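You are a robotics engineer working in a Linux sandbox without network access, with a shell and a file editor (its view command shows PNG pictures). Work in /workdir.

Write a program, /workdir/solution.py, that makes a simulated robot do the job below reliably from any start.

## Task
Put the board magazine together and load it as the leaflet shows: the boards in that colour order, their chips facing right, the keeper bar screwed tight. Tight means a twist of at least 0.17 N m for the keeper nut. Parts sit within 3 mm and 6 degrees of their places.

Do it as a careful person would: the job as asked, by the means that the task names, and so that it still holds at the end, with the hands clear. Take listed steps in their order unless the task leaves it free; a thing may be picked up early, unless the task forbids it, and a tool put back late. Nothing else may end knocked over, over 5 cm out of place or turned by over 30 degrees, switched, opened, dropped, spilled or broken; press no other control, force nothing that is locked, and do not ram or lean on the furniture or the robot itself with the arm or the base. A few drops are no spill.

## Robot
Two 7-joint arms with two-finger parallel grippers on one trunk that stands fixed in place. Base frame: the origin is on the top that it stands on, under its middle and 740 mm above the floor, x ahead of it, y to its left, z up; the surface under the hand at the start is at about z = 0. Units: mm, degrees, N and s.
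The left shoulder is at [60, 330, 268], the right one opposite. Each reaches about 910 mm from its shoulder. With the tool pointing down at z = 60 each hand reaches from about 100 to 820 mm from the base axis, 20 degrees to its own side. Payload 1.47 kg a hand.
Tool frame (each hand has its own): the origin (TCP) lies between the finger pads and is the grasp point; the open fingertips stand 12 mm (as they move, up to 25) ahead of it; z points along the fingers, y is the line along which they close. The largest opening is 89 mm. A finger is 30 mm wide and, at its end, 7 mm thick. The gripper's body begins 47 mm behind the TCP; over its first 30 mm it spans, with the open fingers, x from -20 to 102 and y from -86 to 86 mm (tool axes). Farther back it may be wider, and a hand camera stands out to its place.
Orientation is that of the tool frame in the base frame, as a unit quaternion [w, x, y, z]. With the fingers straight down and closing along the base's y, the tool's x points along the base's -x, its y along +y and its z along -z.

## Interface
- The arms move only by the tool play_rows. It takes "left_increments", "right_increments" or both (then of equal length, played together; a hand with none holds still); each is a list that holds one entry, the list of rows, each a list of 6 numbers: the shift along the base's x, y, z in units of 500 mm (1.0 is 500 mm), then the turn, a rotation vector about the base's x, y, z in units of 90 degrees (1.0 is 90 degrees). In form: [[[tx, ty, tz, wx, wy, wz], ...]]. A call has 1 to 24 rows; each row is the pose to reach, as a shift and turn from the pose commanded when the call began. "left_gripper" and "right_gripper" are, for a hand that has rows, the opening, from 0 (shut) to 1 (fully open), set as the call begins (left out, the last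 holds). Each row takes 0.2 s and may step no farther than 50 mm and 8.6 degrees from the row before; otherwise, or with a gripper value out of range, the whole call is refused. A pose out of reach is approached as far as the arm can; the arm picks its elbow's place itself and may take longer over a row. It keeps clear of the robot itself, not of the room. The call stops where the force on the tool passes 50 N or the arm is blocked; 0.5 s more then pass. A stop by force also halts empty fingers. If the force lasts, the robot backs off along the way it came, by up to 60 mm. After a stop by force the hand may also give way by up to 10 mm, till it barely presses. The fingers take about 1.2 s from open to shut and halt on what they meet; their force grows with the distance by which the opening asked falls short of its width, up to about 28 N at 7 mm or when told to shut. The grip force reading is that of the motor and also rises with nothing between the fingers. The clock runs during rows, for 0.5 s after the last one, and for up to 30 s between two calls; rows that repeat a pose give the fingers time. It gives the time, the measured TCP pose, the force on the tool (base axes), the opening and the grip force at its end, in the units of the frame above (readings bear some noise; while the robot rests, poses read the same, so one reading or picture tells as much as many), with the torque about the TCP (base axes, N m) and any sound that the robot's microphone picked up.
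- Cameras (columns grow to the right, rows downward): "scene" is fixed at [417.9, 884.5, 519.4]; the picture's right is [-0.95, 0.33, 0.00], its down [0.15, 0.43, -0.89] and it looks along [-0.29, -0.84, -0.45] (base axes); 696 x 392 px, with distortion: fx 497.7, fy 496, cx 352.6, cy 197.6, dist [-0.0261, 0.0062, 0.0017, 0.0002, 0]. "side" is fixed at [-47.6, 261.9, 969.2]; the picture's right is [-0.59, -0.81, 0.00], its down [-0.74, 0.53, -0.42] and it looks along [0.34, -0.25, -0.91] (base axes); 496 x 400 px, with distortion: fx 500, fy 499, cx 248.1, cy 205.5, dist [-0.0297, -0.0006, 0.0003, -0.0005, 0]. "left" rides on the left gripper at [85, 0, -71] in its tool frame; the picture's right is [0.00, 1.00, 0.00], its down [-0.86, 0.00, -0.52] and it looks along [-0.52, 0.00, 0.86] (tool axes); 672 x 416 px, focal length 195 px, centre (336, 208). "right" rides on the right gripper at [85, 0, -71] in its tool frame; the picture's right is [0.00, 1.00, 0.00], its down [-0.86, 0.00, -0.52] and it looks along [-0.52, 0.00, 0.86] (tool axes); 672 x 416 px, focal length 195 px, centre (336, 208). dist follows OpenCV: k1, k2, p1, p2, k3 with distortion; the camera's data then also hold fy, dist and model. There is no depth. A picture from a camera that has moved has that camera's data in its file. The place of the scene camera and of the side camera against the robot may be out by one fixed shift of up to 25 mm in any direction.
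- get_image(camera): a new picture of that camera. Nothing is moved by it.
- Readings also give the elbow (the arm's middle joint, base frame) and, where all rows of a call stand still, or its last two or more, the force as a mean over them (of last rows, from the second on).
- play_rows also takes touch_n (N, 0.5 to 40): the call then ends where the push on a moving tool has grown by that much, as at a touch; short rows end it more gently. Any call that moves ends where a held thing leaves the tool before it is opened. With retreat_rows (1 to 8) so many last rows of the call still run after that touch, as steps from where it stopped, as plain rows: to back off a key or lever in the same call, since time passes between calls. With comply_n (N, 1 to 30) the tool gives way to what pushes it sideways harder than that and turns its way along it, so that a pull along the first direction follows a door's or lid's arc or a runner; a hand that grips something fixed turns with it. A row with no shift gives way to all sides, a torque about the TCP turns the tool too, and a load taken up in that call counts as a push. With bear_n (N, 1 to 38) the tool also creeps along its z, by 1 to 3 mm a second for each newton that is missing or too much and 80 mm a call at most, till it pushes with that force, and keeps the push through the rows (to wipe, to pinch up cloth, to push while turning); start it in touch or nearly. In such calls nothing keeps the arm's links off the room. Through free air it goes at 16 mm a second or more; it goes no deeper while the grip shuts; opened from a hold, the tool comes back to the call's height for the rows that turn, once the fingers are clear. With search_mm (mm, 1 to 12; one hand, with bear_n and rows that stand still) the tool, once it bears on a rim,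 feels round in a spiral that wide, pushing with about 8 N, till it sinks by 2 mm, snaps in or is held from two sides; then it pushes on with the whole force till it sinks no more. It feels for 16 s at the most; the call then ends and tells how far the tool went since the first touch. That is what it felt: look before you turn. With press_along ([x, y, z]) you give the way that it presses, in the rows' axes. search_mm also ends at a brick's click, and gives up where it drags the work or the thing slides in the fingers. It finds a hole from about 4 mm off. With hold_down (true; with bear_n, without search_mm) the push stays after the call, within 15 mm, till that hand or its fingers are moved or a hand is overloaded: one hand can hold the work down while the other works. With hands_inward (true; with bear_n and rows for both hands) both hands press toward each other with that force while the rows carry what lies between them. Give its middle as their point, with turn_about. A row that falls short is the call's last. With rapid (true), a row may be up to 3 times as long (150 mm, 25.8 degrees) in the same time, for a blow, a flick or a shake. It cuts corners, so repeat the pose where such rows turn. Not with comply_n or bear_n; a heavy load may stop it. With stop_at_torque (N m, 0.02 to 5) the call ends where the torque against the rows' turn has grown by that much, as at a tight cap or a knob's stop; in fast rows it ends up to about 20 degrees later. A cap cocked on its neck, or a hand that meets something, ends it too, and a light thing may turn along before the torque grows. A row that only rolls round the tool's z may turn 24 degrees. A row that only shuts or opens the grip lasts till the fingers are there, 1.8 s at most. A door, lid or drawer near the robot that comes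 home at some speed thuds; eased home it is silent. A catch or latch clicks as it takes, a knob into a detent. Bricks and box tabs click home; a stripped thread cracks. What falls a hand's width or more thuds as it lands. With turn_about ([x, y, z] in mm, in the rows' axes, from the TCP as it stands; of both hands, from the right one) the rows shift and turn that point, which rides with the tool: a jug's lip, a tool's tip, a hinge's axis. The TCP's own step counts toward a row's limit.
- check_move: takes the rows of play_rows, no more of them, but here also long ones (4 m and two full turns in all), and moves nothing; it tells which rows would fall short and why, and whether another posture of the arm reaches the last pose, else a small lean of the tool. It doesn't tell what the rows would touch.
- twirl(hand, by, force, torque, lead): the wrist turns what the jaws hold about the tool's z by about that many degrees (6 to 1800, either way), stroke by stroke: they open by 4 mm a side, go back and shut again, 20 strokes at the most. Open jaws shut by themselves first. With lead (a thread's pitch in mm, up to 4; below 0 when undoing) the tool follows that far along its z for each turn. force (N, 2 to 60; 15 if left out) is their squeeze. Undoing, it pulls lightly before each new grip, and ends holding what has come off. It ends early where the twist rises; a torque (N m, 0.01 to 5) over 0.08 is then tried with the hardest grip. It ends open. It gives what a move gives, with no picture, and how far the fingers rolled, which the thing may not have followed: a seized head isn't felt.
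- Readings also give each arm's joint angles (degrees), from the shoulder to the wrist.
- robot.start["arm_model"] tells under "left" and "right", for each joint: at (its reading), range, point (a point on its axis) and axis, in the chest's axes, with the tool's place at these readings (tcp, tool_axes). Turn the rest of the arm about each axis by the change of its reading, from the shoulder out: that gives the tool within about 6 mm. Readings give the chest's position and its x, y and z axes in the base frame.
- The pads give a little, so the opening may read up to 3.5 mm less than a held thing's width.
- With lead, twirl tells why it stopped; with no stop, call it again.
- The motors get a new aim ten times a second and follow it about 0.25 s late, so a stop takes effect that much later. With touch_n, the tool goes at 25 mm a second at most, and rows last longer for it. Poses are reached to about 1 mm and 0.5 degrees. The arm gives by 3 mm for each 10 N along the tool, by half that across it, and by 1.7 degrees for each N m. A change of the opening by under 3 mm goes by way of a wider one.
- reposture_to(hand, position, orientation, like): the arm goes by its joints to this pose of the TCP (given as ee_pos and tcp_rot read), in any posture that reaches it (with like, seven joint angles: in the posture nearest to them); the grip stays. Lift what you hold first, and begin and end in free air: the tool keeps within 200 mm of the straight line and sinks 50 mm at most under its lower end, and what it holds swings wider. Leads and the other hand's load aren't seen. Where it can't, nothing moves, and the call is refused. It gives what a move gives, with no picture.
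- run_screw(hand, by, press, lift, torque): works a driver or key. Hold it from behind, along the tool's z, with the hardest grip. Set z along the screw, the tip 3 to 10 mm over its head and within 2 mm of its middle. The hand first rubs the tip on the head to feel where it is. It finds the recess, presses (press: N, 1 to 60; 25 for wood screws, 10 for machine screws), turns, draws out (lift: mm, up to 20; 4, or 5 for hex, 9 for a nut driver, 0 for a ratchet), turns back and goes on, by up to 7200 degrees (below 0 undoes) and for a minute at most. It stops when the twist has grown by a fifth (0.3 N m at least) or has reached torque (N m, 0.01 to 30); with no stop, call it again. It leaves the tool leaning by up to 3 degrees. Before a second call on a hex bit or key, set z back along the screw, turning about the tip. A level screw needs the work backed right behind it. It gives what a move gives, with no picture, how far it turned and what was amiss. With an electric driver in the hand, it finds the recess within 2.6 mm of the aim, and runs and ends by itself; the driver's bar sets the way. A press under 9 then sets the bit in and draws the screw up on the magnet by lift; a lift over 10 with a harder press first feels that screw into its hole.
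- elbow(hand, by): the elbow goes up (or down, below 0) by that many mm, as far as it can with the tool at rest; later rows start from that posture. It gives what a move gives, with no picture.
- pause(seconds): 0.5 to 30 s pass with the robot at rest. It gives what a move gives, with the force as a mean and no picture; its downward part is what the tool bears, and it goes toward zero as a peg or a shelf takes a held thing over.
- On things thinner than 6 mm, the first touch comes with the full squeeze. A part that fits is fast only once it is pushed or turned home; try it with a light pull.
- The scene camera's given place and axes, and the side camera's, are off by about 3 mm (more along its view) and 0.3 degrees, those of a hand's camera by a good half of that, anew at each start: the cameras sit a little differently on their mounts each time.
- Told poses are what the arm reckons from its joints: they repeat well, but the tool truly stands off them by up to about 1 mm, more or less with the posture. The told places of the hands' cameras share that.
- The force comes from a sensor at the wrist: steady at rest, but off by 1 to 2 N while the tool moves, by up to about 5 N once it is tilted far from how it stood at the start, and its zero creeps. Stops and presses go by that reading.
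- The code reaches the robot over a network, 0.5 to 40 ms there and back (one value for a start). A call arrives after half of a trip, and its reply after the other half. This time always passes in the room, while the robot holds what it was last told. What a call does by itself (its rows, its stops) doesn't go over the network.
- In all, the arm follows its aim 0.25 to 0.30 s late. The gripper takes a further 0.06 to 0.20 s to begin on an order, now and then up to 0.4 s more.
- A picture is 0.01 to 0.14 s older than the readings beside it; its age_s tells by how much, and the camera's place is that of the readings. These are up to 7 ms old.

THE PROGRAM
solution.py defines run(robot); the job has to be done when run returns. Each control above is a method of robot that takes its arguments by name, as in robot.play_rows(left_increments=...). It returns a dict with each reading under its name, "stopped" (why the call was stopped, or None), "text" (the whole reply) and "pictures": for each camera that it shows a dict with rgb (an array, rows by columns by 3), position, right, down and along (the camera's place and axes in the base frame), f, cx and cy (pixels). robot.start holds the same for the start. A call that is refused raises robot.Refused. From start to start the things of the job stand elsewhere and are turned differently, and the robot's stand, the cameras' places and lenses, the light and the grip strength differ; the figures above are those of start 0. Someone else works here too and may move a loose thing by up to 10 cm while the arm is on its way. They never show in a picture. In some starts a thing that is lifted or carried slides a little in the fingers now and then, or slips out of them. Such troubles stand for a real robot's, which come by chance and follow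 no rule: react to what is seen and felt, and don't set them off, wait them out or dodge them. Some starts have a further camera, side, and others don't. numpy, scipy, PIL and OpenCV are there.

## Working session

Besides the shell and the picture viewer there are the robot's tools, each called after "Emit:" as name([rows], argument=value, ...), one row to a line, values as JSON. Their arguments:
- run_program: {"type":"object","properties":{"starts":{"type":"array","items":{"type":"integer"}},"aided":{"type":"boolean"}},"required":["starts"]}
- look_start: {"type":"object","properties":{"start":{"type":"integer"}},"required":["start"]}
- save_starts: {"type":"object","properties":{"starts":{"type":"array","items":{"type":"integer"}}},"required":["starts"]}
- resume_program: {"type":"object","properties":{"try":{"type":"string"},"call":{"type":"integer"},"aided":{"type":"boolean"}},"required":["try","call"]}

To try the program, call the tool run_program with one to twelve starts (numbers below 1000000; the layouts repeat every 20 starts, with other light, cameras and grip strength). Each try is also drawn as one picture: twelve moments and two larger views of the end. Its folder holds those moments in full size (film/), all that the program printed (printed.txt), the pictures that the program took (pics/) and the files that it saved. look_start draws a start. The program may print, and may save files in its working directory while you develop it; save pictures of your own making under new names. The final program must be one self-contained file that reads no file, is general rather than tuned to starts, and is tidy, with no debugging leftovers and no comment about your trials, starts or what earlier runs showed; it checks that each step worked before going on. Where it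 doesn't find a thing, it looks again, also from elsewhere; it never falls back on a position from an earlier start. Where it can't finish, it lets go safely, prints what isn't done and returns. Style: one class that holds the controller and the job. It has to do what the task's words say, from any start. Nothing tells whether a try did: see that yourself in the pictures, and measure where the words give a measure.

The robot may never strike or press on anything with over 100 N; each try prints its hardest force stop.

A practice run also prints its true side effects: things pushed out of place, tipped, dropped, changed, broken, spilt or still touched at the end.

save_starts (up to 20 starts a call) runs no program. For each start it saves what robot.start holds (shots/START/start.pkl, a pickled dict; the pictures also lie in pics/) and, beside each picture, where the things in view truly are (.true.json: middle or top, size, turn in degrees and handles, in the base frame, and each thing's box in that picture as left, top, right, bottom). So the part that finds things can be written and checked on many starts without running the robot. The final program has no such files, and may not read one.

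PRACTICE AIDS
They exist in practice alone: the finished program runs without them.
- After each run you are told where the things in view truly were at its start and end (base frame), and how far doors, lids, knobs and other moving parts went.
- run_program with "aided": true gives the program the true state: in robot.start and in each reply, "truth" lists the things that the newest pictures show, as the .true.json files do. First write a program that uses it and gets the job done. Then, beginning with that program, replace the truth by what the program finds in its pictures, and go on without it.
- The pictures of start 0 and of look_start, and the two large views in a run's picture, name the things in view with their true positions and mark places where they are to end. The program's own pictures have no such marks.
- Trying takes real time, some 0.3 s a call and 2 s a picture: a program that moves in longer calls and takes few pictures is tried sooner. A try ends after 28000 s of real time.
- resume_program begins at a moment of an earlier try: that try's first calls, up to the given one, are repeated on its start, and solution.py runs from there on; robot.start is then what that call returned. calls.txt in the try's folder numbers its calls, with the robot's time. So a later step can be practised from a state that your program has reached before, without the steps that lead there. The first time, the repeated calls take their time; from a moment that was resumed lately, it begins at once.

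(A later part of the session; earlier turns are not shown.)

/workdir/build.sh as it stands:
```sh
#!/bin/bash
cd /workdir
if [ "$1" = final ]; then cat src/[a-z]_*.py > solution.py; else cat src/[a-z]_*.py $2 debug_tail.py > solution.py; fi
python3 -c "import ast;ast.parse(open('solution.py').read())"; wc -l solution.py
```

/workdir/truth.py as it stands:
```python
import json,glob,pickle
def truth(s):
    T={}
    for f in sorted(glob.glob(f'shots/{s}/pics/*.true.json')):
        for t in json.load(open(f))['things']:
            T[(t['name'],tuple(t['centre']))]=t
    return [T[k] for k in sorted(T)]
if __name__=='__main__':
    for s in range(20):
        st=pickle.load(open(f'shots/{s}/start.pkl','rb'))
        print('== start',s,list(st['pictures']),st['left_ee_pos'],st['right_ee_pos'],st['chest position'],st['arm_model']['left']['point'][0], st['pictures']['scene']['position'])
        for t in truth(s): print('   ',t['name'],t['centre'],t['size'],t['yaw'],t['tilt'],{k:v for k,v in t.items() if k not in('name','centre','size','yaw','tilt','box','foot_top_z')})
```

```bash
cd /workdir && sed -n 451,900p src/d_job.py
```

```text
        item.pose = pose
        if item.hand:
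            item.hold = inverse(self.tool(item.hand)) @ pose
        if turned:
            raise InterruptedError(f'the {item.kind.name} faces the other way')

    def take(self, item, plan):
        """Closes a hand on the part, be it on the table or in the other hand."""
        hand, grasp, giver = plan.hand, plan.grasp, item.hand
        self.travel(hand, steadied(item) @ grasp.pose @ shift(z=-HOVER), max(plan.opening, grasp.width + 14))
        self.confirm(item, self.look(hand))
        pose = steadied(item)
        tool, top = pose @ grasp.pose, (0, 0, item.kind.half[2])
        if foot_of(item) is not None and grasp.placing:
            astride = tool @ shift(z=moved(inverse(grasp.pose), top)[2] + 7 - fingertip(plan.opening))
            askew = shift(*(moved(item.pose, top) - moved(pose, top)))
            self.move(hand, askew @ astride @ shift(z=-15))
            self.move(hand, askew @ astride, pace=4, touch_n=6)
            self.move(hand, astride, astride, astride, opening=plan.opening)
        else:
            self.move(hand, tool @ shift(z=-35), tool @ shift(z=-18), opening=plan.opening, pace=10)
        self.move(hand, tool, pace=3, touch_n=6)
        short = moved(inverse(self.tool(hand)), tool[:3, 3])[2]
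        if short < 5:
            self.grip(hand, 0)
        if short >= 5 or not -4 < self.opening(hand) - grasp.width < 3:
            self.let_go(hand, plan.opening)
            item.sure = giver is not None
            raise self.setback(f'the fingers did not get hold of the {item.kind.name}')
        off = untwist(inverse(self.tool(hand)) @ tool) * (1, 0, 1, 0, 1, 0)
        item.hand, item.grasp, item.hold = hand, grasp, twist(off) @ inverse(grasp.pose)
        if giver:
            self.let_go(giver, self.opening(giver) + 16, 90)
        else:
            self.move(hand, shift(z=25) @ self.tool(hand), pace=10)

    def let_go(self, hand, opening, back=HOVER):
        item = self.load(hand)
        if item:
            item.hand = None
        self.grip(hand, opening)
        self.move(hand, self.tool(hand) @ shift(z=-back), pace=15)

    def choose_drag(self, item):
        """A hand, the pose of its shut fingers on a lying part, and a way to drag it to where it is easy to take."""
        known, shut, best = self.things(item), hand_solids(0), SimpleNamespace(cost=np.inf)
        around = {hand: self.surroundings(hand, item, other=PARKED) for hand in HANDS}
        touches = []
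        for spot, yaw, (x, y) in product((0, 0.4, -0.4), range(0, 360, 45), ((0, 0), (20, 0), (-20, 0), (0, 20), (0, -20))):
            above = moved(item.pose, spot * item.kind.half[0] * X) + 60 * Z
            tool = lowered(shift(*above) @ turn(x=x, y=y) @ turn(z=yaw) @ DOWN @ shift(z=-fingertip(0)),
                           shut, placed(item.pose, item.solids))
            gap = clearance(placed(tool, shut), known, 8)
            if gap > 1:
                touches.append((5 * abs(spot) + abs(x + y) / 10 + (8 - gap) / 2 + self.variety(), tool))
        touches.sort(key=lambda touch: touch[0])
        for way, pose in slides(item, known):
            plan = self.choose_grasp(item, pose, HANDS)
            cost = (plan.cost if plan else 200) + length(way) / 30 + 2 * self.variety()
            for (extra, tool), hand in product(touches, HANDS):
                stops = [shift(z=40) @ tool, *(shift(*share * way) @ tool for share in (0, 0.4, 0.8, 1.15))]
                if cost + extra < best.cost and all(clearance(placed(stop, shut), known, 2) > 1 for stop in stops) and all(
                        self.tightness(hand, self.reach(hand, stops[0], stop), around[hand], 1) < 8 for stop in stops[1::3]):
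                    best = SimpleNamespace(cost=cost + extra, hand=hand, tool=tool, way=way, pose=pose)
        return best if best.cost < np.inf else None

    def drag(self, item, plan):
        """Drags the part briskly, so that it rides over the slots, and a little farther than it is to go."""
        hand, self.setbacks = plan.hand, self.setbacks + 1
        self.travel(hand, shift(z=40) @ plan.tool, 0)
        self.look(hand)
        self.move(hand, shift(z=-6) @ plan.tool, pace=3, touch_n=5)
        item.pose, item.sure = plan.pose, False
        self.bear(hand, 5, 4)
        self.bear(hand, 5, 4, 1.15 * plan.way)
        self.move(hand, shift(z=HOVER) @ self.tool(hand), pace=15)

    def pick_up(self, item, misses):
        """Takes the part. One that has strayed to where that cannot be done, or keeps failing, is dragged away."""
        plan = self.choose_grasp(item, steadied(item), HANDS)
        stuck = plan is None or misses % 3 == 2 and item.store is None and foot_of(item) is None
        way_out = self.choose_drag(item) if stuck else None
        if way_out:
            self.drag(item, way_out)
        elif plan:
            self.take(item, plan)
        else:
            raise RuntimeError(f'the {item.kind.name} lies where no hand can take it')

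    def choose_meeting(self, item):
        """A pose in which the hand holds the part between the arms such that the other can see and take it."""
        giver, taker, side = item.hand, OTHER[item.hand], SIDE[item.hand]
        around, spots = self.surroundings(giver, other=PARKED), []
        for yaw, lean, roll in product((0, 30, 60), (90, 60, 30), range(0, 360, 30)):
            held = turn(z=side * yaw) @ turn(x=-side * lean) @ DOWN @ turn(z=roll) @ item.hold
            awkward = 4 * (1 + held[:3, 2] @ unit(np.array((0.2, 0.4 * side, -0.9))))
            for x, y, z in product((300, 380), (60, -20, 140), (260, 330)) if awkward < 2.7 else ():
                pose = inverse(self.kit[giver]) @ frame((x, -side * y, z), *held[:3, :3].T)
                tool = pose @ inverse(item.hold)
                joints = self.reach(giver, tool, tool @ shift(z=-90))
                if joints is not None and self.room(giver, joints, around, 31) > 30:
                    hidden = 2 * abs(pose[2, 1]) * item.kind.thin
                    spots.append((strain(joints) + abs(joints[4]) / 60 + awkward + hidden + self.variety(), pose, tool))
        for _, pose, tool in sorted(spots, key=lambda spot: spot[0])[:40]:
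            joints = self.reach(giver, tool)
            if self.free_at(giver, tool, around, 30) and self.choose_grasp(item, pose, [taker], joints):
                return tool
        return None

    def hand_over(self, item):
        """Holds the part between the arms, looks which way round it is, and takes it with the other hand."""
        giver, taker = item.hand, OTHER[item.hand]
        meeting = self.choose_meeting(item)
        if meeting is None:
            return self.lay_down(item)
        self.travel(giver, meeting)
        self.station(taker, item.pose)
        views = self.look_with_both()
        item.pose = best_by_edges(views, item.solids, self.things(item), flips_of(item.kind, item.pose),
                                  (3, 1, 3, 2, 4, 2), self.tool(giver))[0]
        item.hold = inverse(self.tool(giver)) @ item.pose
        plan = self.choose_grasp(item, item.pose, [taker], self.joints(giver))
        if plan is None:
            raise self.setback(f'the {item.kind.name} has to be held another way')
        self.take(item, plan)

    # ------------------------------------------------------------ putting in

    def check_hold(self, item):
        """Sees with both cameras how the part sits in the fingers. The pads leave it free only to slide and turn
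        between them. A nut may have turned far, and a part that had gone astray may be the other way round."""
        views, tool, known = self.look_with_both(), self.tool(item.hand), self.things(item)
        tilt, pads = 0.12 if item.kind.thin else 1, tool @ shift(z=15)
        starts = [(1.5, 0), (6, 0), *((6, angle) for angle in (-60, -40, -20, 20, 40, 60) if item.kind is NUT)]
        near, *others = (fit_pose(views, item.solids, known, stepped(item.pose, np.r_[0, 0, 0, angle * tool[:3, 1]]),
                                  (free, 0.7, free, tilt, free, tilt), pads) for free, angle in starts)
        far = max(others, key=lambda fit: fit[1])
        pose, seen = far if far[1] > near[1] + 0.08 else near
        if item.store is None and item.kind is not NUT:
            pose, seen = best_by_edges(views, item.solids, known, flips_of(item.kind, pose),
                                       (1.5, 0.7, 1.5, tilt, 1.5, tilt), pads)
        if seen < 0.35:
            raise self.setback(f'the {item.kind.name} cannot be made out in the fingers')
        turned = length(step_between(item.pose, pose)[3:])
        item.pose, item.hold = pose, inverse(tool) @ pose
        if turned > 12:
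            raise InterruptedError(f'the {item.kind.name} has turned in the fingers')
        return views

    def drift_of_walls(self, views):
        """How the places between the walls have moved, if these have slid along their slots by much."""
        fits = [(fit_pose(views, wall.solids, self.things(wall), wall.pose, (2, 0.3, 0.3, 0.3, 0.1, 0.1)), wall.pose)
                for wall in self.walls]
        slid = [(pose - before)[1, 3] for (pose, seen), before in fits if seen > 0.5] or [0]
        return spanning(slid[0], slid[-1]) if np.abs(slid).max() > 1.8 else shift()

    def line_up(self, item, goal):
        """Brings the held part just above its seat, by what the cameras show. Gives how the seat has drifted."""
        drift = shift()
        for gap in (10, 6, 6):
            views = self.check_hold(item)
            if gap == 10 and item.kind in (PLATE, BOARD):
                drift = shift(*goal[:3, 3]) @ self.drift_of_walls(views) @ shift(*-goal[:3, 3])
            error = step_between(drift @ goal, item.pose)
            self.move(item.hand, shift(z=item.kind.stroke + gap) @ drift @ goal @ inverse(item.hold), pace=12)
            if gap < 10 and length(error[:2]) < 1.2 and length(error[3:]) < (4 if item.kind is NUT else 1):
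                break
        return drift

    def lower(self, item, goal, drop):
        """Lets the part down into its seat, and tells whether it went in. A thin part that catches is first
        shifted the way the rim pushes it; after that the hand feels for the seat in a spiral."""
        hand, kind, over = item.hand, item.kind, goal @ inverse(item.hold)
        remedies = ['shift'] * 2 * kind.thin + ['feel'] * 2 * kind.search

        def height():
            return item.pose[2, 3] - goal[2, 3]

        for _ in range(8):
            if length((over @ item.hold - goal)[:2, 3]) > 4.5:
                return kind.thin and height() < drop + 1.5
            if not self.move(hand, shift(z=drop or -3) @ over, pace=2, touch_n=5):
                return True
            caught = height()
            if caught > drop + 1.5:
                self.bear(hand, 8, 4)
            if height() < drop + 1.5:
                return True
            if caught - height() > 1.5:
                continue
            if height() < kind.stroke - kind.needed or not remedies:
                break
            push = (self.kit[hand] @ goal)[:3, 1] @ self.reading[hand + '_contact_force']
            if remedies.pop(0) == 'shift' and (abs(push) > 0.8 or not kind.search):
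                over = shift(*np.sign(push) * 0.8 * goal[:3, 1]) @ over
            else:
                self.bear(hand, 10, 2, search_mm=3)
            if caught - height() > 2:
                over = shift(z=-height()) @ self.tool(hand)
            else:
                self.move(hand, shift(z=4) @ self.tool(hand), shift(z=height() + 4) @ over)
        return height() < kind.stroke - kind.needed

    def put_in(self, item):
        """Carries the held part to its seat, lowers it, draws drifted walls back with it and lets go.
        If it is held badly, gets a new hold."""
        hand, kind = item.hand, item.kind
        if not item.grasp.placing:
            return self.hand_over(item)
        seat = self.choose_seat(item, hand, item.grasp, item.hold, self.joints(hand)[6])
        if seat:
            self.travel(hand, shift(z=kind.stroke + 25) @ seat.goal @ inverse(item.hold))
            face = heading(self.tool(hand)) + 90 * (kind is NUT)
            self.station(OTHER[hand], shift(*seat.goal[:3, 3] + kind.stroke * Z) @ turn(z=face))
            drift = self.line_up(item, seat.goal)
            seat = self.choose_seat(item, hand, item.grasp, item.hold, 0, [seat.goal])
        if seat is None:
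            return self.lay_down(item)
        if not self.lower(item, drift @ seat.goal, seat.drop):
            self.move(hand, shift(z=kind.stroke + 15) @ self.tool(hand), pace=10)
            raise self.setback(f'the {kind.name} did not go in')
        if length(untwist(drift)) > 0.1:
            self.move(hand, inverse(drift) @ self.tool(hand), pace=1, touch_n=8)
        self.let_go(hand, item.grasp.width + 6)
        item.pose = seat.goal
        self.inspect(item)

    def inspect(self, item):
        """Measures how the part stands after it was let go."""
        views = self.look_with_both()
        item.pose, seen = fit_pose(views, item.solids, self.things(item), item.pose, (1, 0.7, 5, 1.2, 2, 0.5))
        item.sure = seen > 0.35

    def press_home(self, item):
        """Presses the part down with shut fingers, and so feels whether it is all the way in."""
        top, shut = item.goal @ shift(z=item.kind.half[2] + fingertip(0)), hand_solids(0)
        ways = [(hand, top @ turn(z=yaw) @ DOWN) for hand in HANDS for yaw in (0, 90, 180, 270)]
        ways = [(hand, tool) for hand, tool in ways if clearance(placed(tool, shut), self.things(item), 2) > 1
                and self.tightness(hand, self.reach(hand, tool), self.surroundings(hand, other=PARKED), 1) < np.inf]
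        if ways:
            hand, tool = min(ways, key=lambda way: length(step_between(self.tool(way[0]), way[1])))
            self.travel(hand, shift(z=error_of(item)[0][2] + 25) @ tool, 0)
            self.bear(hand, 10, 24)
            item.sure = abs((self.tool(hand) - tool)[2, 3]) < 3.5
            item.pose = item.goal if item.sure else item.pose
            self.move(hand, tool @ shift(z=-HOVER), pace=15)

    def lay_down(self, item):
        """Lowers the held part onto a free spot of the table beside the kit, and lets it go."""
        hand, side = item.hand, SIDE[item.hand]
        around, self.setbacks = self.surroundings(hand, other=PARKED), self.setbacks + 1
        for y, x, yaw in product((470, 520, 420), (60, 160, -20), (90, 0, 180, 270)):
            lean = 35 * (item.kind.thin and abs(item.hold[1, 1]) > 0.7)
            tool = shift(x, side * y, 400) @ turn(z=yaw) @ turn(x=lean) @ DOWN
            load = joined(placed(tool @ item.hold, item.solids), placed(tool, hand_solids(self.opening(hand))))
            rest = shift(z=-clearance(load, GROUND[:1], 500))
            if clearance(placed(rest, load), around.things[around.things['paint'] != 'table']) > 30 and all(
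                    self.free_at(hand, shift(z=z) @ rest @ tool, around, 12) for z in (30, 90)):
                self.travel(hand, shift(z=30) @ rest @ tool)
                self.move(hand, shift(z=-4) @ rest @ tool, pace=3, touch_n=5)
                item.sure = False
                return self.let_go(hand, min(self.opening(hand) + 30, FULL_OPENING))
        raise RuntimeError(f'there is no room to lay the {item.kind.name} down')

    def install(self, item):
        """Brings a part from wherever it is to its place, starting afresh after each mishap."""
        self.setbacks, self.caution, pressed, misses = 0, 0.0, False, 0
        for _ in range(32):
            try:
                if item.hand:
                    pressed, misses = False, 0
                    self.put_in(item)
                elif not item.sure:
                    self.locate(item)
                elif is_home(item):
                    item.pose = shift(*error_of(item)[0] * item.kind.play) @ item.goal
                    return
                elif stands_high(item) and not pressed:
                    pressed = True
                    self.press_home(item)
                else:
                    misses += 1
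                    self.pick_up(item, misses - 1)
            except InterruptedError as mishap:
                print(f'{mishap}; trying again')
        raise RuntimeError(f'the {item.kind.name} could not be put in')

    def tighten(self, nut):
        """Runs a nut that stands on its stud down to the bar and twists it tight."""
        on_stud = shift(*nut.goal[:2, 3], nut.pose[2, 3]) @ turn(z=180) @ DOWN @ shift(z=4.5 - fingertip(24))
        options = [(strain(joints), hand) for hand in HANDS
                   for joints in [self.reach(hand, on_stud @ shift(z=-HOVER), on_stud)] if joints is not None]
        if not options:
            raise RuntimeError('a stud is out of reach')
        hand = min(options)[1]
        self.park(OTHER[hand])
        self.travel(hand, on_stud @ shift(z=-HOVER), 38)
        self.look(hand)
        self.move(hand, on_stud @ shift(z=-18))
        self.move(hand, on_stud, pace=4, touch_n=6)
        tight = any('rose to the torque' in self.call('twirl', hand=hand, by=1800, force=15, torque=NUT_TWIST, lead=1)
                    for _ in range(3))
        self.let_go(hand, 38)
        nut.pose = shift(*nut.goal[:2, 3], NUT_HOME)
        self.station(OTHER[hand], nut.pose)
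        self.inspect(nut)
        return tight and nut.sure and nut.pose[2, 3] < NUT_HOME + 2

    # ------------------------------------------------------------ the job

    def take_stock(self):
        """Finds the kit, the leaflet and the parts, and learns how the cameras sit on the hands."""
        self.walls = [part(WALL, wall_solids(), shift(146 + 17.4 * s, 0, 8) @ turn(z=-90 * s) @ turn(x=3) @ shift(z=36),
                           shift(WALL_X * s, 0, 50) @ turn(z=-90 * s)) for s in (-1, 1)]
        self.plates = [part(PLATE, plate_solids(), shift(-36, 225 * s, 30) @ turn(z=90)) for s in SIDES]
        self.boards = [part(BOARD, board_solids('robot'), shift(x, y * s, 8) @ turn(x=4) @ shift(z=44))
                       for s in SIDES for y in (200, 280) for x in (46, 126)]
        self.bar = part(BAR, bar_solids(), shift(88, 0, 20) @ turn(z=90), shift(z=121) @ turn(z=90))
        self.nuts = [part(NUT, nut_solids(), None) for _ in SIDES]
        self.parts = [*self.walls, *self.plates, *self.boards, self.bar, *self.nuts]
        views = []
        for hand in HANDS:
            own = self.overview(hand)
            if len(own) < 2:
                own += self.overview(hand)
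            if len(own) < 2:
                raise RuntimeError('the kit is nowhere to be seen')
            self.mount[hand] = calibrate(own)
            self.kit[hand] = own[-1].told @ self.mount[hand] @ inverse(own[-1].pose)
            views += own
        self.read_order(views)
        self.read_racks(views)
        for nut in self.nuts:
            self.identify(nut, views)

    def read_order(self, views):
        """Reads the leaflet in all pictures, and from closer by till two readings agree."""
        readings = list(filter(None, map(read_leaflet, views)))
        for x, y in ((100, -100), (130, -30), (130, -170), (70, 40), (130, 110), (70, -240)):
            hand = 'right' if moved(self.kit['right'], (x, y, 0))[1] < 60 else 'left'
            pose = shift(x, y, 300) @ turn(y=-12) @ DOWN
            if self.reach(hand, pose) is None:
                continue
            self.travel(hand, pose, FULL_OPENING)
            reading = read_leaflet(self.look(hand))
            if reading:
                self.leaflet = placed(reading[0], LEAFLET)
                if any(reading[1] == other[1] for other in readings):
                    self.order = reading[1]
                    return print('the leaflet shows', ', '.join(self.order))
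                readings.append(reading)
        raise RuntimeError('the leaflet could not be read')

    def read_racks(self, views):
        """The colour of each board, by the vote of the pictures in which nothing hides it."""
        for board in self.boards:
            points = moved(board.pose, [(x, 0, z) for x in (-14, -7, 0, 7, 14) for z in (20, 27, 34, 40)])
            known = self.things(board)
            votes = [colour_at(view, points) for view in views if
                     (cast(view.pose[:3, 3], points - view.pose[:3, 3], joined(known, view.robot))[0] > 1).all()]
            if not set(votes) & set(COLOURS):
                votes = [colour_at(view, points) for view in self.look_around(board.pose[:3, 3], 130)]
            board.colour = max(COLOURS, key=votes.count)
            board.solids = board_solids(board.colour)
        if sorted(board.colour for board in self.boards) != sorted(self.order):
            raise RuntimeError('the boards in the racks do not match the leaflet')

    def across_walls(self, y, z):
        """The place of a plate or a board that spans the walls as they truly stand."""
        return shift(0, y, z) @ spanning(*(wall.pose[1, 3] for wall in self.walls))

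    def build_walls(self):
        for wall in self.walls:
            self.install(wall)

    def fit_plates(self):
        for plate, side in zip(self.plates, SIDES):
            plate.goal = self.across_walls(side * PLATE_Y, 64)
            self.install(plate)

    def load_boards(self):
        """The left four and then the right four, each from the middle outward. A board comes from the far
        rack if it can, which leaves the near hand free to watch it."""
        for groove in (3, 2, 1, 0, 4, 5, 6, 7):
            board = min((board for board in self.boards if board.goal is None and board.colour == self.order[groove]),
                        key=lambda board: (board.pose[1, 3] * GROOVES[groove] > 0, -abs(board.pose[1, 3])))
            board.goal = self.across_walls(GROOVES[groove], 72)
            self.install(board)

    def lay_bar(self):
        self.install(self.bar)

    def screw_nuts(self):
        self.nuts.sort(key=lambda nut: np.inf if nut.pose is None else -nut.pose[1, 3])
        for nut, side in zip(self.nuts, SIDES):
            nut.goal = shift(0, side * STUD_Y, NUT_STARTED)
            for _ in range(3):
                self.install(nut)
                try:
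                    if self.tighten(nut):
                        break
                except InterruptedError as mishap:
                    print(f'{mishap}; trying again')
            else:
                raise RuntimeError('a keeper nut could not be tightened')

    def clear_hands(self):
        """Lays down what a hand still holds, and parks both hands."""
        for hand in sorted(HANDS, key=lambda hand: self.load(hand) is None):
            for _ in range(3):
                try:
                    if self.load(hand):
                        self.lay_down(self.load(hand))
                    self.park(hand)
                    break
                except (RuntimeError, InterruptedError) as trouble:
                    print(trouble)

    def do_job(self):
        steps = [('taking stock', self.take_stock), ('the walls', self.build_walls),
                 ('the end plates', self.fit_plates), ('the boards', self.load_boards),
                 ('the keeper bar', self.lay_bar), ('the keeper nuts', self.screw_nuts)]
        try:
            while steps:
                steps[0][1]()
                steps.pop(0)
            print('the magazine is built, loaded and screwed tight')
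        except (RuntimeError, InterruptedError) as trouble:
            print(f'stopped, as {trouble}. Not done:', ', '.join(name for name, _ in steps))
        self.clear_hands()


def run(robot):
    MagazineBuilder(robot).do_job()
```

```bash
cd /workdir && cat mockall.sh && cat t_drag.py && cat t_nut.py | head -40 && grep -n "bear_n" mock.py
```

```text
#!/bin/bash
# mockall.sh "args1" "args2" ...
cd /workdir; export OMP_NUM_THREADS=1 OPENBLAS_NUM_THREADS=1
printf '%s\n' "$@" | xargs -P2 -I{} sh -c 'python3 mock.py {} 2>&1 | grep -v -E "leaflet shows|hand (left|right) wall1[01] -[123]" | grep -v -E "hand (left|right) fixed -1" | uniq -c | sed -E "s/ +/ /g" | cut -c1-200 > "m/out_$(echo {} | tr " :" "__").txt"'
from dev import *
from plan import *
import multiprocessing as mp
C=[('102',1,(18,20)),('103',0,(12,14)),('105',0,(9,11)),('107',0,(12,14)),('108',0,(11,13)),('115',1,(18,20)),('100',2,(37,39)),('104',12,(119,121)),('104',12,(131,133)),('101',13,(173,175)),('101',12,(123,125)),('109',5,(88,90)),('111',5,(141,143)),('015_start51',1,(15,17))]
def one(c):
    run,i,(a,z)=c; run=run if '_' in run else '017_start'+run
    V=[load(run,k) for k in range(a,z+1)]; b=builder(int(run.split('start')[1])%20)
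    b.leaflet=V[-1].leaflet; b.parts=[part(p.kind,p.solids,p.pose) for p in V[-1].parts]; it=b.parts[i]; it.pose=None; it.store=None
    it.goal=[shift(-38.3,0,50)@turn(z=90),shift(38.3,0,50)@turn(z=-90),shift(0,95.5,64),shift(0,-95.5,64),*[shift(0,-57,72)]*8,shift(z=121)@turn(z=90),shift(0,123.5,141),shift(0,-123.5,141)][i]
    b.identify(it,V); t=time.time(); g=b.choose_grasp(it,steadied(it),HANDS); t1=time.time()-t; d=b.choose_drag(it)
    return f"{run[-3:]} {i} {it.pose[:3,3].round()} up{it.pose[2,:3].round(1)} grasp {g and round(g.cost,1)} {t1:.1f}s | drag "+(f"{d.cost:.1f} {d.hand} way {d.way.round()} tip {moved(d.tool,(0,0,24.5)).round()} z {d.tool[:3,2].round(1)}" if d else 'NONE')+f" {time.time()-t:.0f}s"
if __name__=='__main__':
    with mp.Pool(2) as p: print('\n'.join(p.map(one,[c for c in C if len(sys.argv)<2 or c[0][-3:] in sys.argv[1:]],1)))
from t_id import *
cases={60:[(112,14),(116,14),(131,13)],62:[(104,13),(117,14),(121,14),(125,14)],64:[(98,13),(106,13),(110,13),(123,14)],66:[(116,14),(129,13),(133,13),(145,13)],69:[(104,13),(117,14)],72:[(100,14),(113,13)],74:[(115,14),(130,13)],75:[(100,13),(113,14)]}
for s,cs in cases.items():
    for k,i in cs: ident(f'016_start{s}',range(k,k+3),i)
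61:        if 'bear_n' in k: s.say('bear',h,s.t); poses=[]
```

```bash
cd /workdir && cat mock.py
```

```text
import sys,pickle,time,glob,numpy as np,cv2
from truth import truth
S=int(sys.argv[1]); SLIPS=dict(x.split(':') for x in sys.argv[2:])   # liftnumber:mode
G={'LOGNAME':f'm/log{S}.txt','VIEWNAME':f'm/views{S}.pkl'}
exec(compile(''.join(open(f).read() for f in sorted(glob.glob('src/[a-z]_*.py')))+open('debug_tail.py').read(),'_core.py','exec'),G); globals().update({k:v for k,v in G.items() if not k.startswith('__')})

import os; rng=np.random.default_rng(int(os.environ.get('SEED',S)))
NUTS={0:[(55,450),(100,-4)],1:[(34,207),(152,-248)],2:[(396,-268),(463,398)],3:[(346,349),(459,-249)],4:[(70,-218),(164,488,44)],5:[(38,-127),(135,59)],6:[(174,-312),(533,275)],7:[(79,-234),(235,512)],8:[(151,-66),(282,524)],9:[(121,199),(176,-234)],10:[(382,442),(403,-27)],11:[(176,-14),(553,373)],12:[(180,464),(218,-278)],13:[(150,461),(214,-296)],14:[(155,-243),(243,463)],15:[(320,-248,45),(408,281)],16:[(93,87),(218,442)],17:[(106,83),(147,451)],18:[(97,195),(265,-207)],19:[(262,534),(278,-290)]}
class Mock:
    class Refused(Exception): pass
    def __init__(s):
        st=pickle.load(open(f'shots/{S}/start.pkl','rb')); s.st=st; s.t=0
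        b=[t for t in truth(S) if t['name']=='keeper bar'][0]['centre']; s.K=K=shift(b[0]-88,b[1])
        lf=[t for t in truth(S) if 'leaf' in t['name']]
        L=shift(*lf[0]['centre'][:2],4)@turn(z=lf[0]['yaw']+90)@shift(x=-96.5) if lf else K@shift(215,20,4)
        plan=L@turn(y=-60)@shift(PLAN_HEIGHT,PLAN_Y)@np.diag([PLAN_SCALE,PLAN_SCALE,1,1])
        cols=dict(r='red',g='green',b='blue')
        s.decor=placed(plan,joined(solid(56,138,(0,.1),'steel'),*(placed(shift(y=q*STUD_Y),solid(12,12,(0,.3),'red',True)) for q in SIDES),*(solid(30,(y-3.5,y+3.5),(0,.2),cols[c]) for y,c in zip(GROOVES,'ggbrgbbr')),solid(11,135,(0,.25),'bright')))
        s.fixed=joined(placed(K,joined(KIT,KIT_FITTINGS)),placed(L,LEAFLET))
        P=[]
        for x,y,c in [(46,-200,'green'),(46,-280,'green'),(126,-280,'blue'),(126,-200,'red'),(126,280,'green'),(46,280,'blue'),(126,200,'blue'),(46,200,'red')]:
            P.append(part(BOARD,board_solids(c),K@shift(x,y,8)@turn(x=4)@shift(z=44)))
        for q in SIDES: P.append(part(PLATE,plate_solids(),K@shift(-36,q*225,30)@turn(z=90)))
        for q in SIDES: P.append(part(WALL,wall_solids(),K@shift(146+16.5*q,0,8)@turn(z=-90*q)@turn(x=rng.uniform(3,6))@shift(z=36)))
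        P.append(part(BAR,bar_solids(),K@shift(88,0,20)@turn(z=90)))
        for n in NUTS[S]:
            p=moved(inverse(K),(n[0],n[1],0)); on=-69<p[0]<181 and abs(p[1])<360
            T=shift(n[0],n[1],18 if on else 10)
            if len(n)>2: T=shift(n[0],n[1],11.4)@turn(z=rng.uniform(0,360))@turn(x=45)
            P.append(part(NUT,nut_solids(),T))
        s.P=P; s.arm={h:arm_model(st,h) for h in HANDS}; s.j={h:np.array(st[h+'_joint angles']) for h in HANDS}
        s.cmd={h:forward(s.arm[h],s.j[h])[0] for h in HANDS}; s.op={h:88.8 for h in HANDS}; s.hold={h:None for h in HANDS}
        s.mount={h:twist(rng.normal(size=6)*[1,1.2,2,.12,.12,.12]) for h in HANDS}; s.lifts=0; s.slip=None; s.said=set()
        s.start={**st,**s.read()}
    def tool(s,h): return forward(s.arm[h],s.j[h])[0]
    def read(s,stop=None):
        r={'t':s.t,'stopped':stop,'text':''}
        for h in HANDS:
            T=s.tool(h); q=Rotation.from_matrix(T[:3,:3]).as_quat()
            r.update({h+'_ee_pos':T[:3,3].round(1),h+'_tcp_rot':np.roll(q,1).round(3),h+'_opening':round(s.op[h],1),h+'_joint angles':s.j[h].round(1),h+'_contact_force':[0,0,0]})
        return r
    def body(s,h): return joined(placed(s.tool(h),hand_solids(s.op[h])),arm_solids(s.arm[h],s.j[h])[2:][::-1])
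    def stand(s): return joined(STAND,*(arm_solids(s.arm[h],s.j[h])[:2] for h in HANDS))
    def say(s,*a):
        if a[:3] not in s.said: s.said.add(a[:3]); print('  MOCK',round(s.t),*a); G['_log']('MOCK',*a)
    def collide(s,h):
        held=s.hold[h] and s.hold[h][0]
        B=s.body(h)
        for nm,o in [('fixed',s.fixed),('other',s.body(OTHER[h]))]+[(p.kind.name+str(i),placed(p.pose,p.solids)) for i,p in enumerate(s.P) if p is not held]:
            c=clearance(B,o,1)
            if c<-1: s.say('hand',h,nm,round(c,1),s.tool(h)[:3,3]-s.K[:3,3])
        if clearance(B[:-1],s.stand(),1)<-1: s.say('hand',h,'stand')
    def play_rows(s,**k):
        h='left' if 'left_increments' in k else 'right'; rows=np.array(k[h+'_increments'][0])*[500,500,500,90,90,90]
        assert 1<=len(rows)<=24
        poses=[stepped(s.cmd[h],r) for r in rows]
        for a,b in zip([s.cmd[h]]+poses,poses):
            d=step_between(a,b)
            if length(d[:3])>50 or length(d[3:])>8.6: raise s.Refused(f'step {d}')
        if h+'_gripper' in k: assert 0<=k[h+'_gripper']<=1; s.setgrip(h,k[h+'_gripper']*88.8)
        if 'bear_n' in k: s.say('bear',h,s.t); poses=[]
        stop=None
        for n,T in enumerate(poses):
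            s.t+=.2; s.cmd[h]=T
            j=follow(s.arm[h],stepped(T,rng.normal(size=6)*[.3,.3,.3,.1,.1,.1]*(n==len(poses)-1)),s.j[h],15,limit=0)
            if j is None: s.say('unreachable',h,s.t,T[:3,3],s.j[h]); s.cmd[h]=s.tool(h); break
            s.j[h]=j
            if s.hold[h]:
                p=s.hold[h][0]; p.pose=s.tool(h)@s.hold[h][1]
                if s.slip and p.pose[2,3]>p.source[2,3]+40: s.drop(h,p)
                if not s.hold[h]: stop='the held thing left the tool'; s.cmd[h]=s.tool(h); break
            s.collide(h)
            if 'touch_n' in k and s.hold[h] and p.kind is NUT and p.pose[2,3]<141.3 and abs(abs((inverse(s.K)@p.pose)[1,3])-STUD_Y)<2 and p.pose[2,3]>130: stop='touch'; s.cmd[h]=s.tool(h); break
        s.t+=.5
        return s.read(stop)
    def drop(s,h,p):
        mode=s.slip; s.slip=None
        if mode=='slide': s.hold[h]=(p,s.hold[h][1]@shift(2,0,-6)@turn(y=5)); return
        if mode=='swing': s.hold[h]=(p,shift(z=18)@turn(y=25*np.sign(s.hold[h][1][0,3]))@shift(z=-18)@s.hold[h][1]); return
        s.hold[h]=None; s.op[h]=0
        if mode=='back': p.pose=p.source; return
        if mode in('rim','up'): p.pose=shift(*p.source[:2,3]+(10,10),p.source[2,3]+(2 if mode=='rim' else -6))@turn(z=rng.uniform(0,360))@turn(x=90 if mode=='rim' else 180); return
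        others=joined(s.fixed,s.stand(),*(placed(q.pose,q.solids) for q in s.P if q is not p))
        while True:
            R=turn(z=rng.uniform(0,360))@turn(x=0 if p.kind in (BAR,NUT) else rng.choice([90,-90]))
            xy=p.pose[:2,3]+rng.normal(size=2)*70
            for z in np.arange(60,0,-.5):
                if clearance(placed(shift(*xy,z)@R,p.solids),others,1)<0: break
            if z<30: p.pose=shift(*xy,z+.5)@R; break
        s.say('dropped',p.kind.name,s.t,untwist(inverse(s.K)@p.pose))
    def setgrip(s,h,mm):
        T=s.tool(h)
        if s.hold[h]:
            if mm>s.op[h]:
                p=s.hold[h][0]; s.hold[h]=None; s.op[h]=mm
                if s.hold[OTHER[h]] and s.hold[OTHER[h]][0] is p: return
                L=inverse(s.K)@p.pose; z={'wall':50,'end plate':64,'board':72,'keeper bar':121,'keeper nut':141}[p.kind.name]
                G['_log']('MOCK released',p.kind.name,untwist(L))
                if abs(L[1,3])>150:
                    z={'wall':44,'end plate':30,'board':52,'keeper bar':20,'keeper nut':30}[p.kind.name]
                    if p.kind is NUT:
                        le=lean_of(L); to=0 if le<30 else 45 if le<70 else 90 if le<110 else 180; ax=unit(np.cross(Z,L[:3,2])); z={0:30,45:31.4,90:32,180:24}[to]
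                        p.pose=stepped(p.pose,np.r_[0,0,0,ax*(to-le)])
                p.pose=shift(z=z-L[2,3])@p.pose
            return
        if mm<s.op[h]:
            probe=placed(T,solid(15,s.op[h]/2,(-10,fingertip(s.op[h]*.8)))) 
            for p in s.P:
                if clearance(probe,placed(p.pose,p.solids),1)<0 and mm<1:
                    H=inverse(T)@steadied(p)
                    if p.kind.thin and abs(H[1,1])>.9: H[1,3]=(1.5*H[1,1] if p.kind is WALL else 0)
                    if p.kind is NUT: w=24; H[1,3]=0
                    else:
                        ax=np.abs(H[1,:3]).argmax(); w={0:2*p.kind.half[0],2:2*p.kind.half[2],1:{'wall':7,'end plate':4,'board':7,'keeper bar':23}[p.kind.name]}[ax]
                    s.hold[h]=(p,H); s.op[h]=w; p.source=p.pose; p.pose=T@H; s.lifts+=1; s.slip=SLIPS.get(str(s.lifts)); G['_log']('MOCK gripped',p.kind.name,H[:3,3],s.lifts); return
        s.op[h]=mm
    def reposture_to(s,hand,position,orientation,like):
        s.j[hand]=follow(s.arm[hand],s.tool(hand),like,limit=0); s.cmd[hand]=s.tool(hand); s.t+=2.5; return s.read()
    def twirl(s,hand,**k):
        T=s.tool(hand); p=min((p for p in s.P if p.kind is NUT),key=lambda p:length((p.pose-T)[:3,3]))
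        G['_log']('MOCK twirl',(inverse(T)@p.pose)[:3,3]); p.pose=shift(*p.pose[:2,3],135); s.t+=165
        return s.read('the twist at the wrist rose to the torque asked for')
    def get_image(s,camera):
        told=s.tool(camera)@CAMERA; v=SimpleNamespace(pose=told@s.mount[camera],focal=195.,centre=np.array([335.5,207.5]))
        R=joined(s.stand(),*map(s.body,HANDS)); R['paint']='paper'
        sizes=length(R['box'][:,:3,:3],axis=1); R['paint'][np.sort(sizes,1)[:,1]<17]='black'
        scene=joined(s.fixed,s.decor,R,*(placed(p.pose,p.solids) for p in s.P))
        rr,cc=np.mgrid[:416,:672]; rays=rays_through(v,np.column_stack([cc.ravel(),rr.ravel()])).reshape(416,672,3)
        depth=np.full((416,672),np.inf); im=np.zeros((416,672,3),np.float32)+PAINT['room']
        for i in range(len(scene)):
            px,d=project(v,moved(scene['box'][i],EDGES[False][:,:2].reshape(-1,3)))
            if d.max()<1: continue
            lo,hi=np.clip([px.min(0),px.max(0)+2],0,(672,416)).astype(int)
            sl=np.s_[lo[1]:hi[1],lo[0]:hi[0]]; r=rays[sl]
            if not r.size: continue
            t=cast(v.pose[:3,3],r.reshape(-1,3),scene[i:i+1])[0].reshape(r.shape[:2])
            m=t<depth[sl]; depth[sl][m]=t[m]; im[sl][m]=PAINT[scene['paint'][i]]
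        im=cv2.GaussianBlur(im,(0,0),.7)+rng.normal(size=im.shape)*2
        return {'pictures':{camera:dict(rgb=np.clip(im,0,255).astype(np.uint8),position=told[:3,3],right=told[:3,0],down=told[:3,1],along=told[:3,2],f=195.,cx=336.,cy=208.)}}
m=Mock(); t=time.time(); G['run'](m); print(S,'sim',round(m.t),'real',round(time.time()-t),'pictures',len(G['_VIEWS']))
```

```bash
cd /workdir && ./mockall.sh 9 '15 14:rim' && tail -n 30 m/out_9.txt m/out_15_14_rim.txt
```

```text
==> m/out_9.txt <==
 1 the magazine is built, loaded and screwed tight
 1 9 sim 1086 real 123 pictures 124

==> m/out_15_14_rim.txt <==
 1 MOCK 70 hand right wall11 -5.1 [130.5 -0.7 98. ]
 1 the keeper nut slipped out; trying again
 1 the keeper nut has turned in the fingers; trying again
 1 the magazine is built, loaded and screwed tight
 1 15 sim 1172 real 129 pictures 133
```

```bash
cd /workdir && cp -r src src_022 && ./build.sh dev
```

```text
1872 solution.py
```

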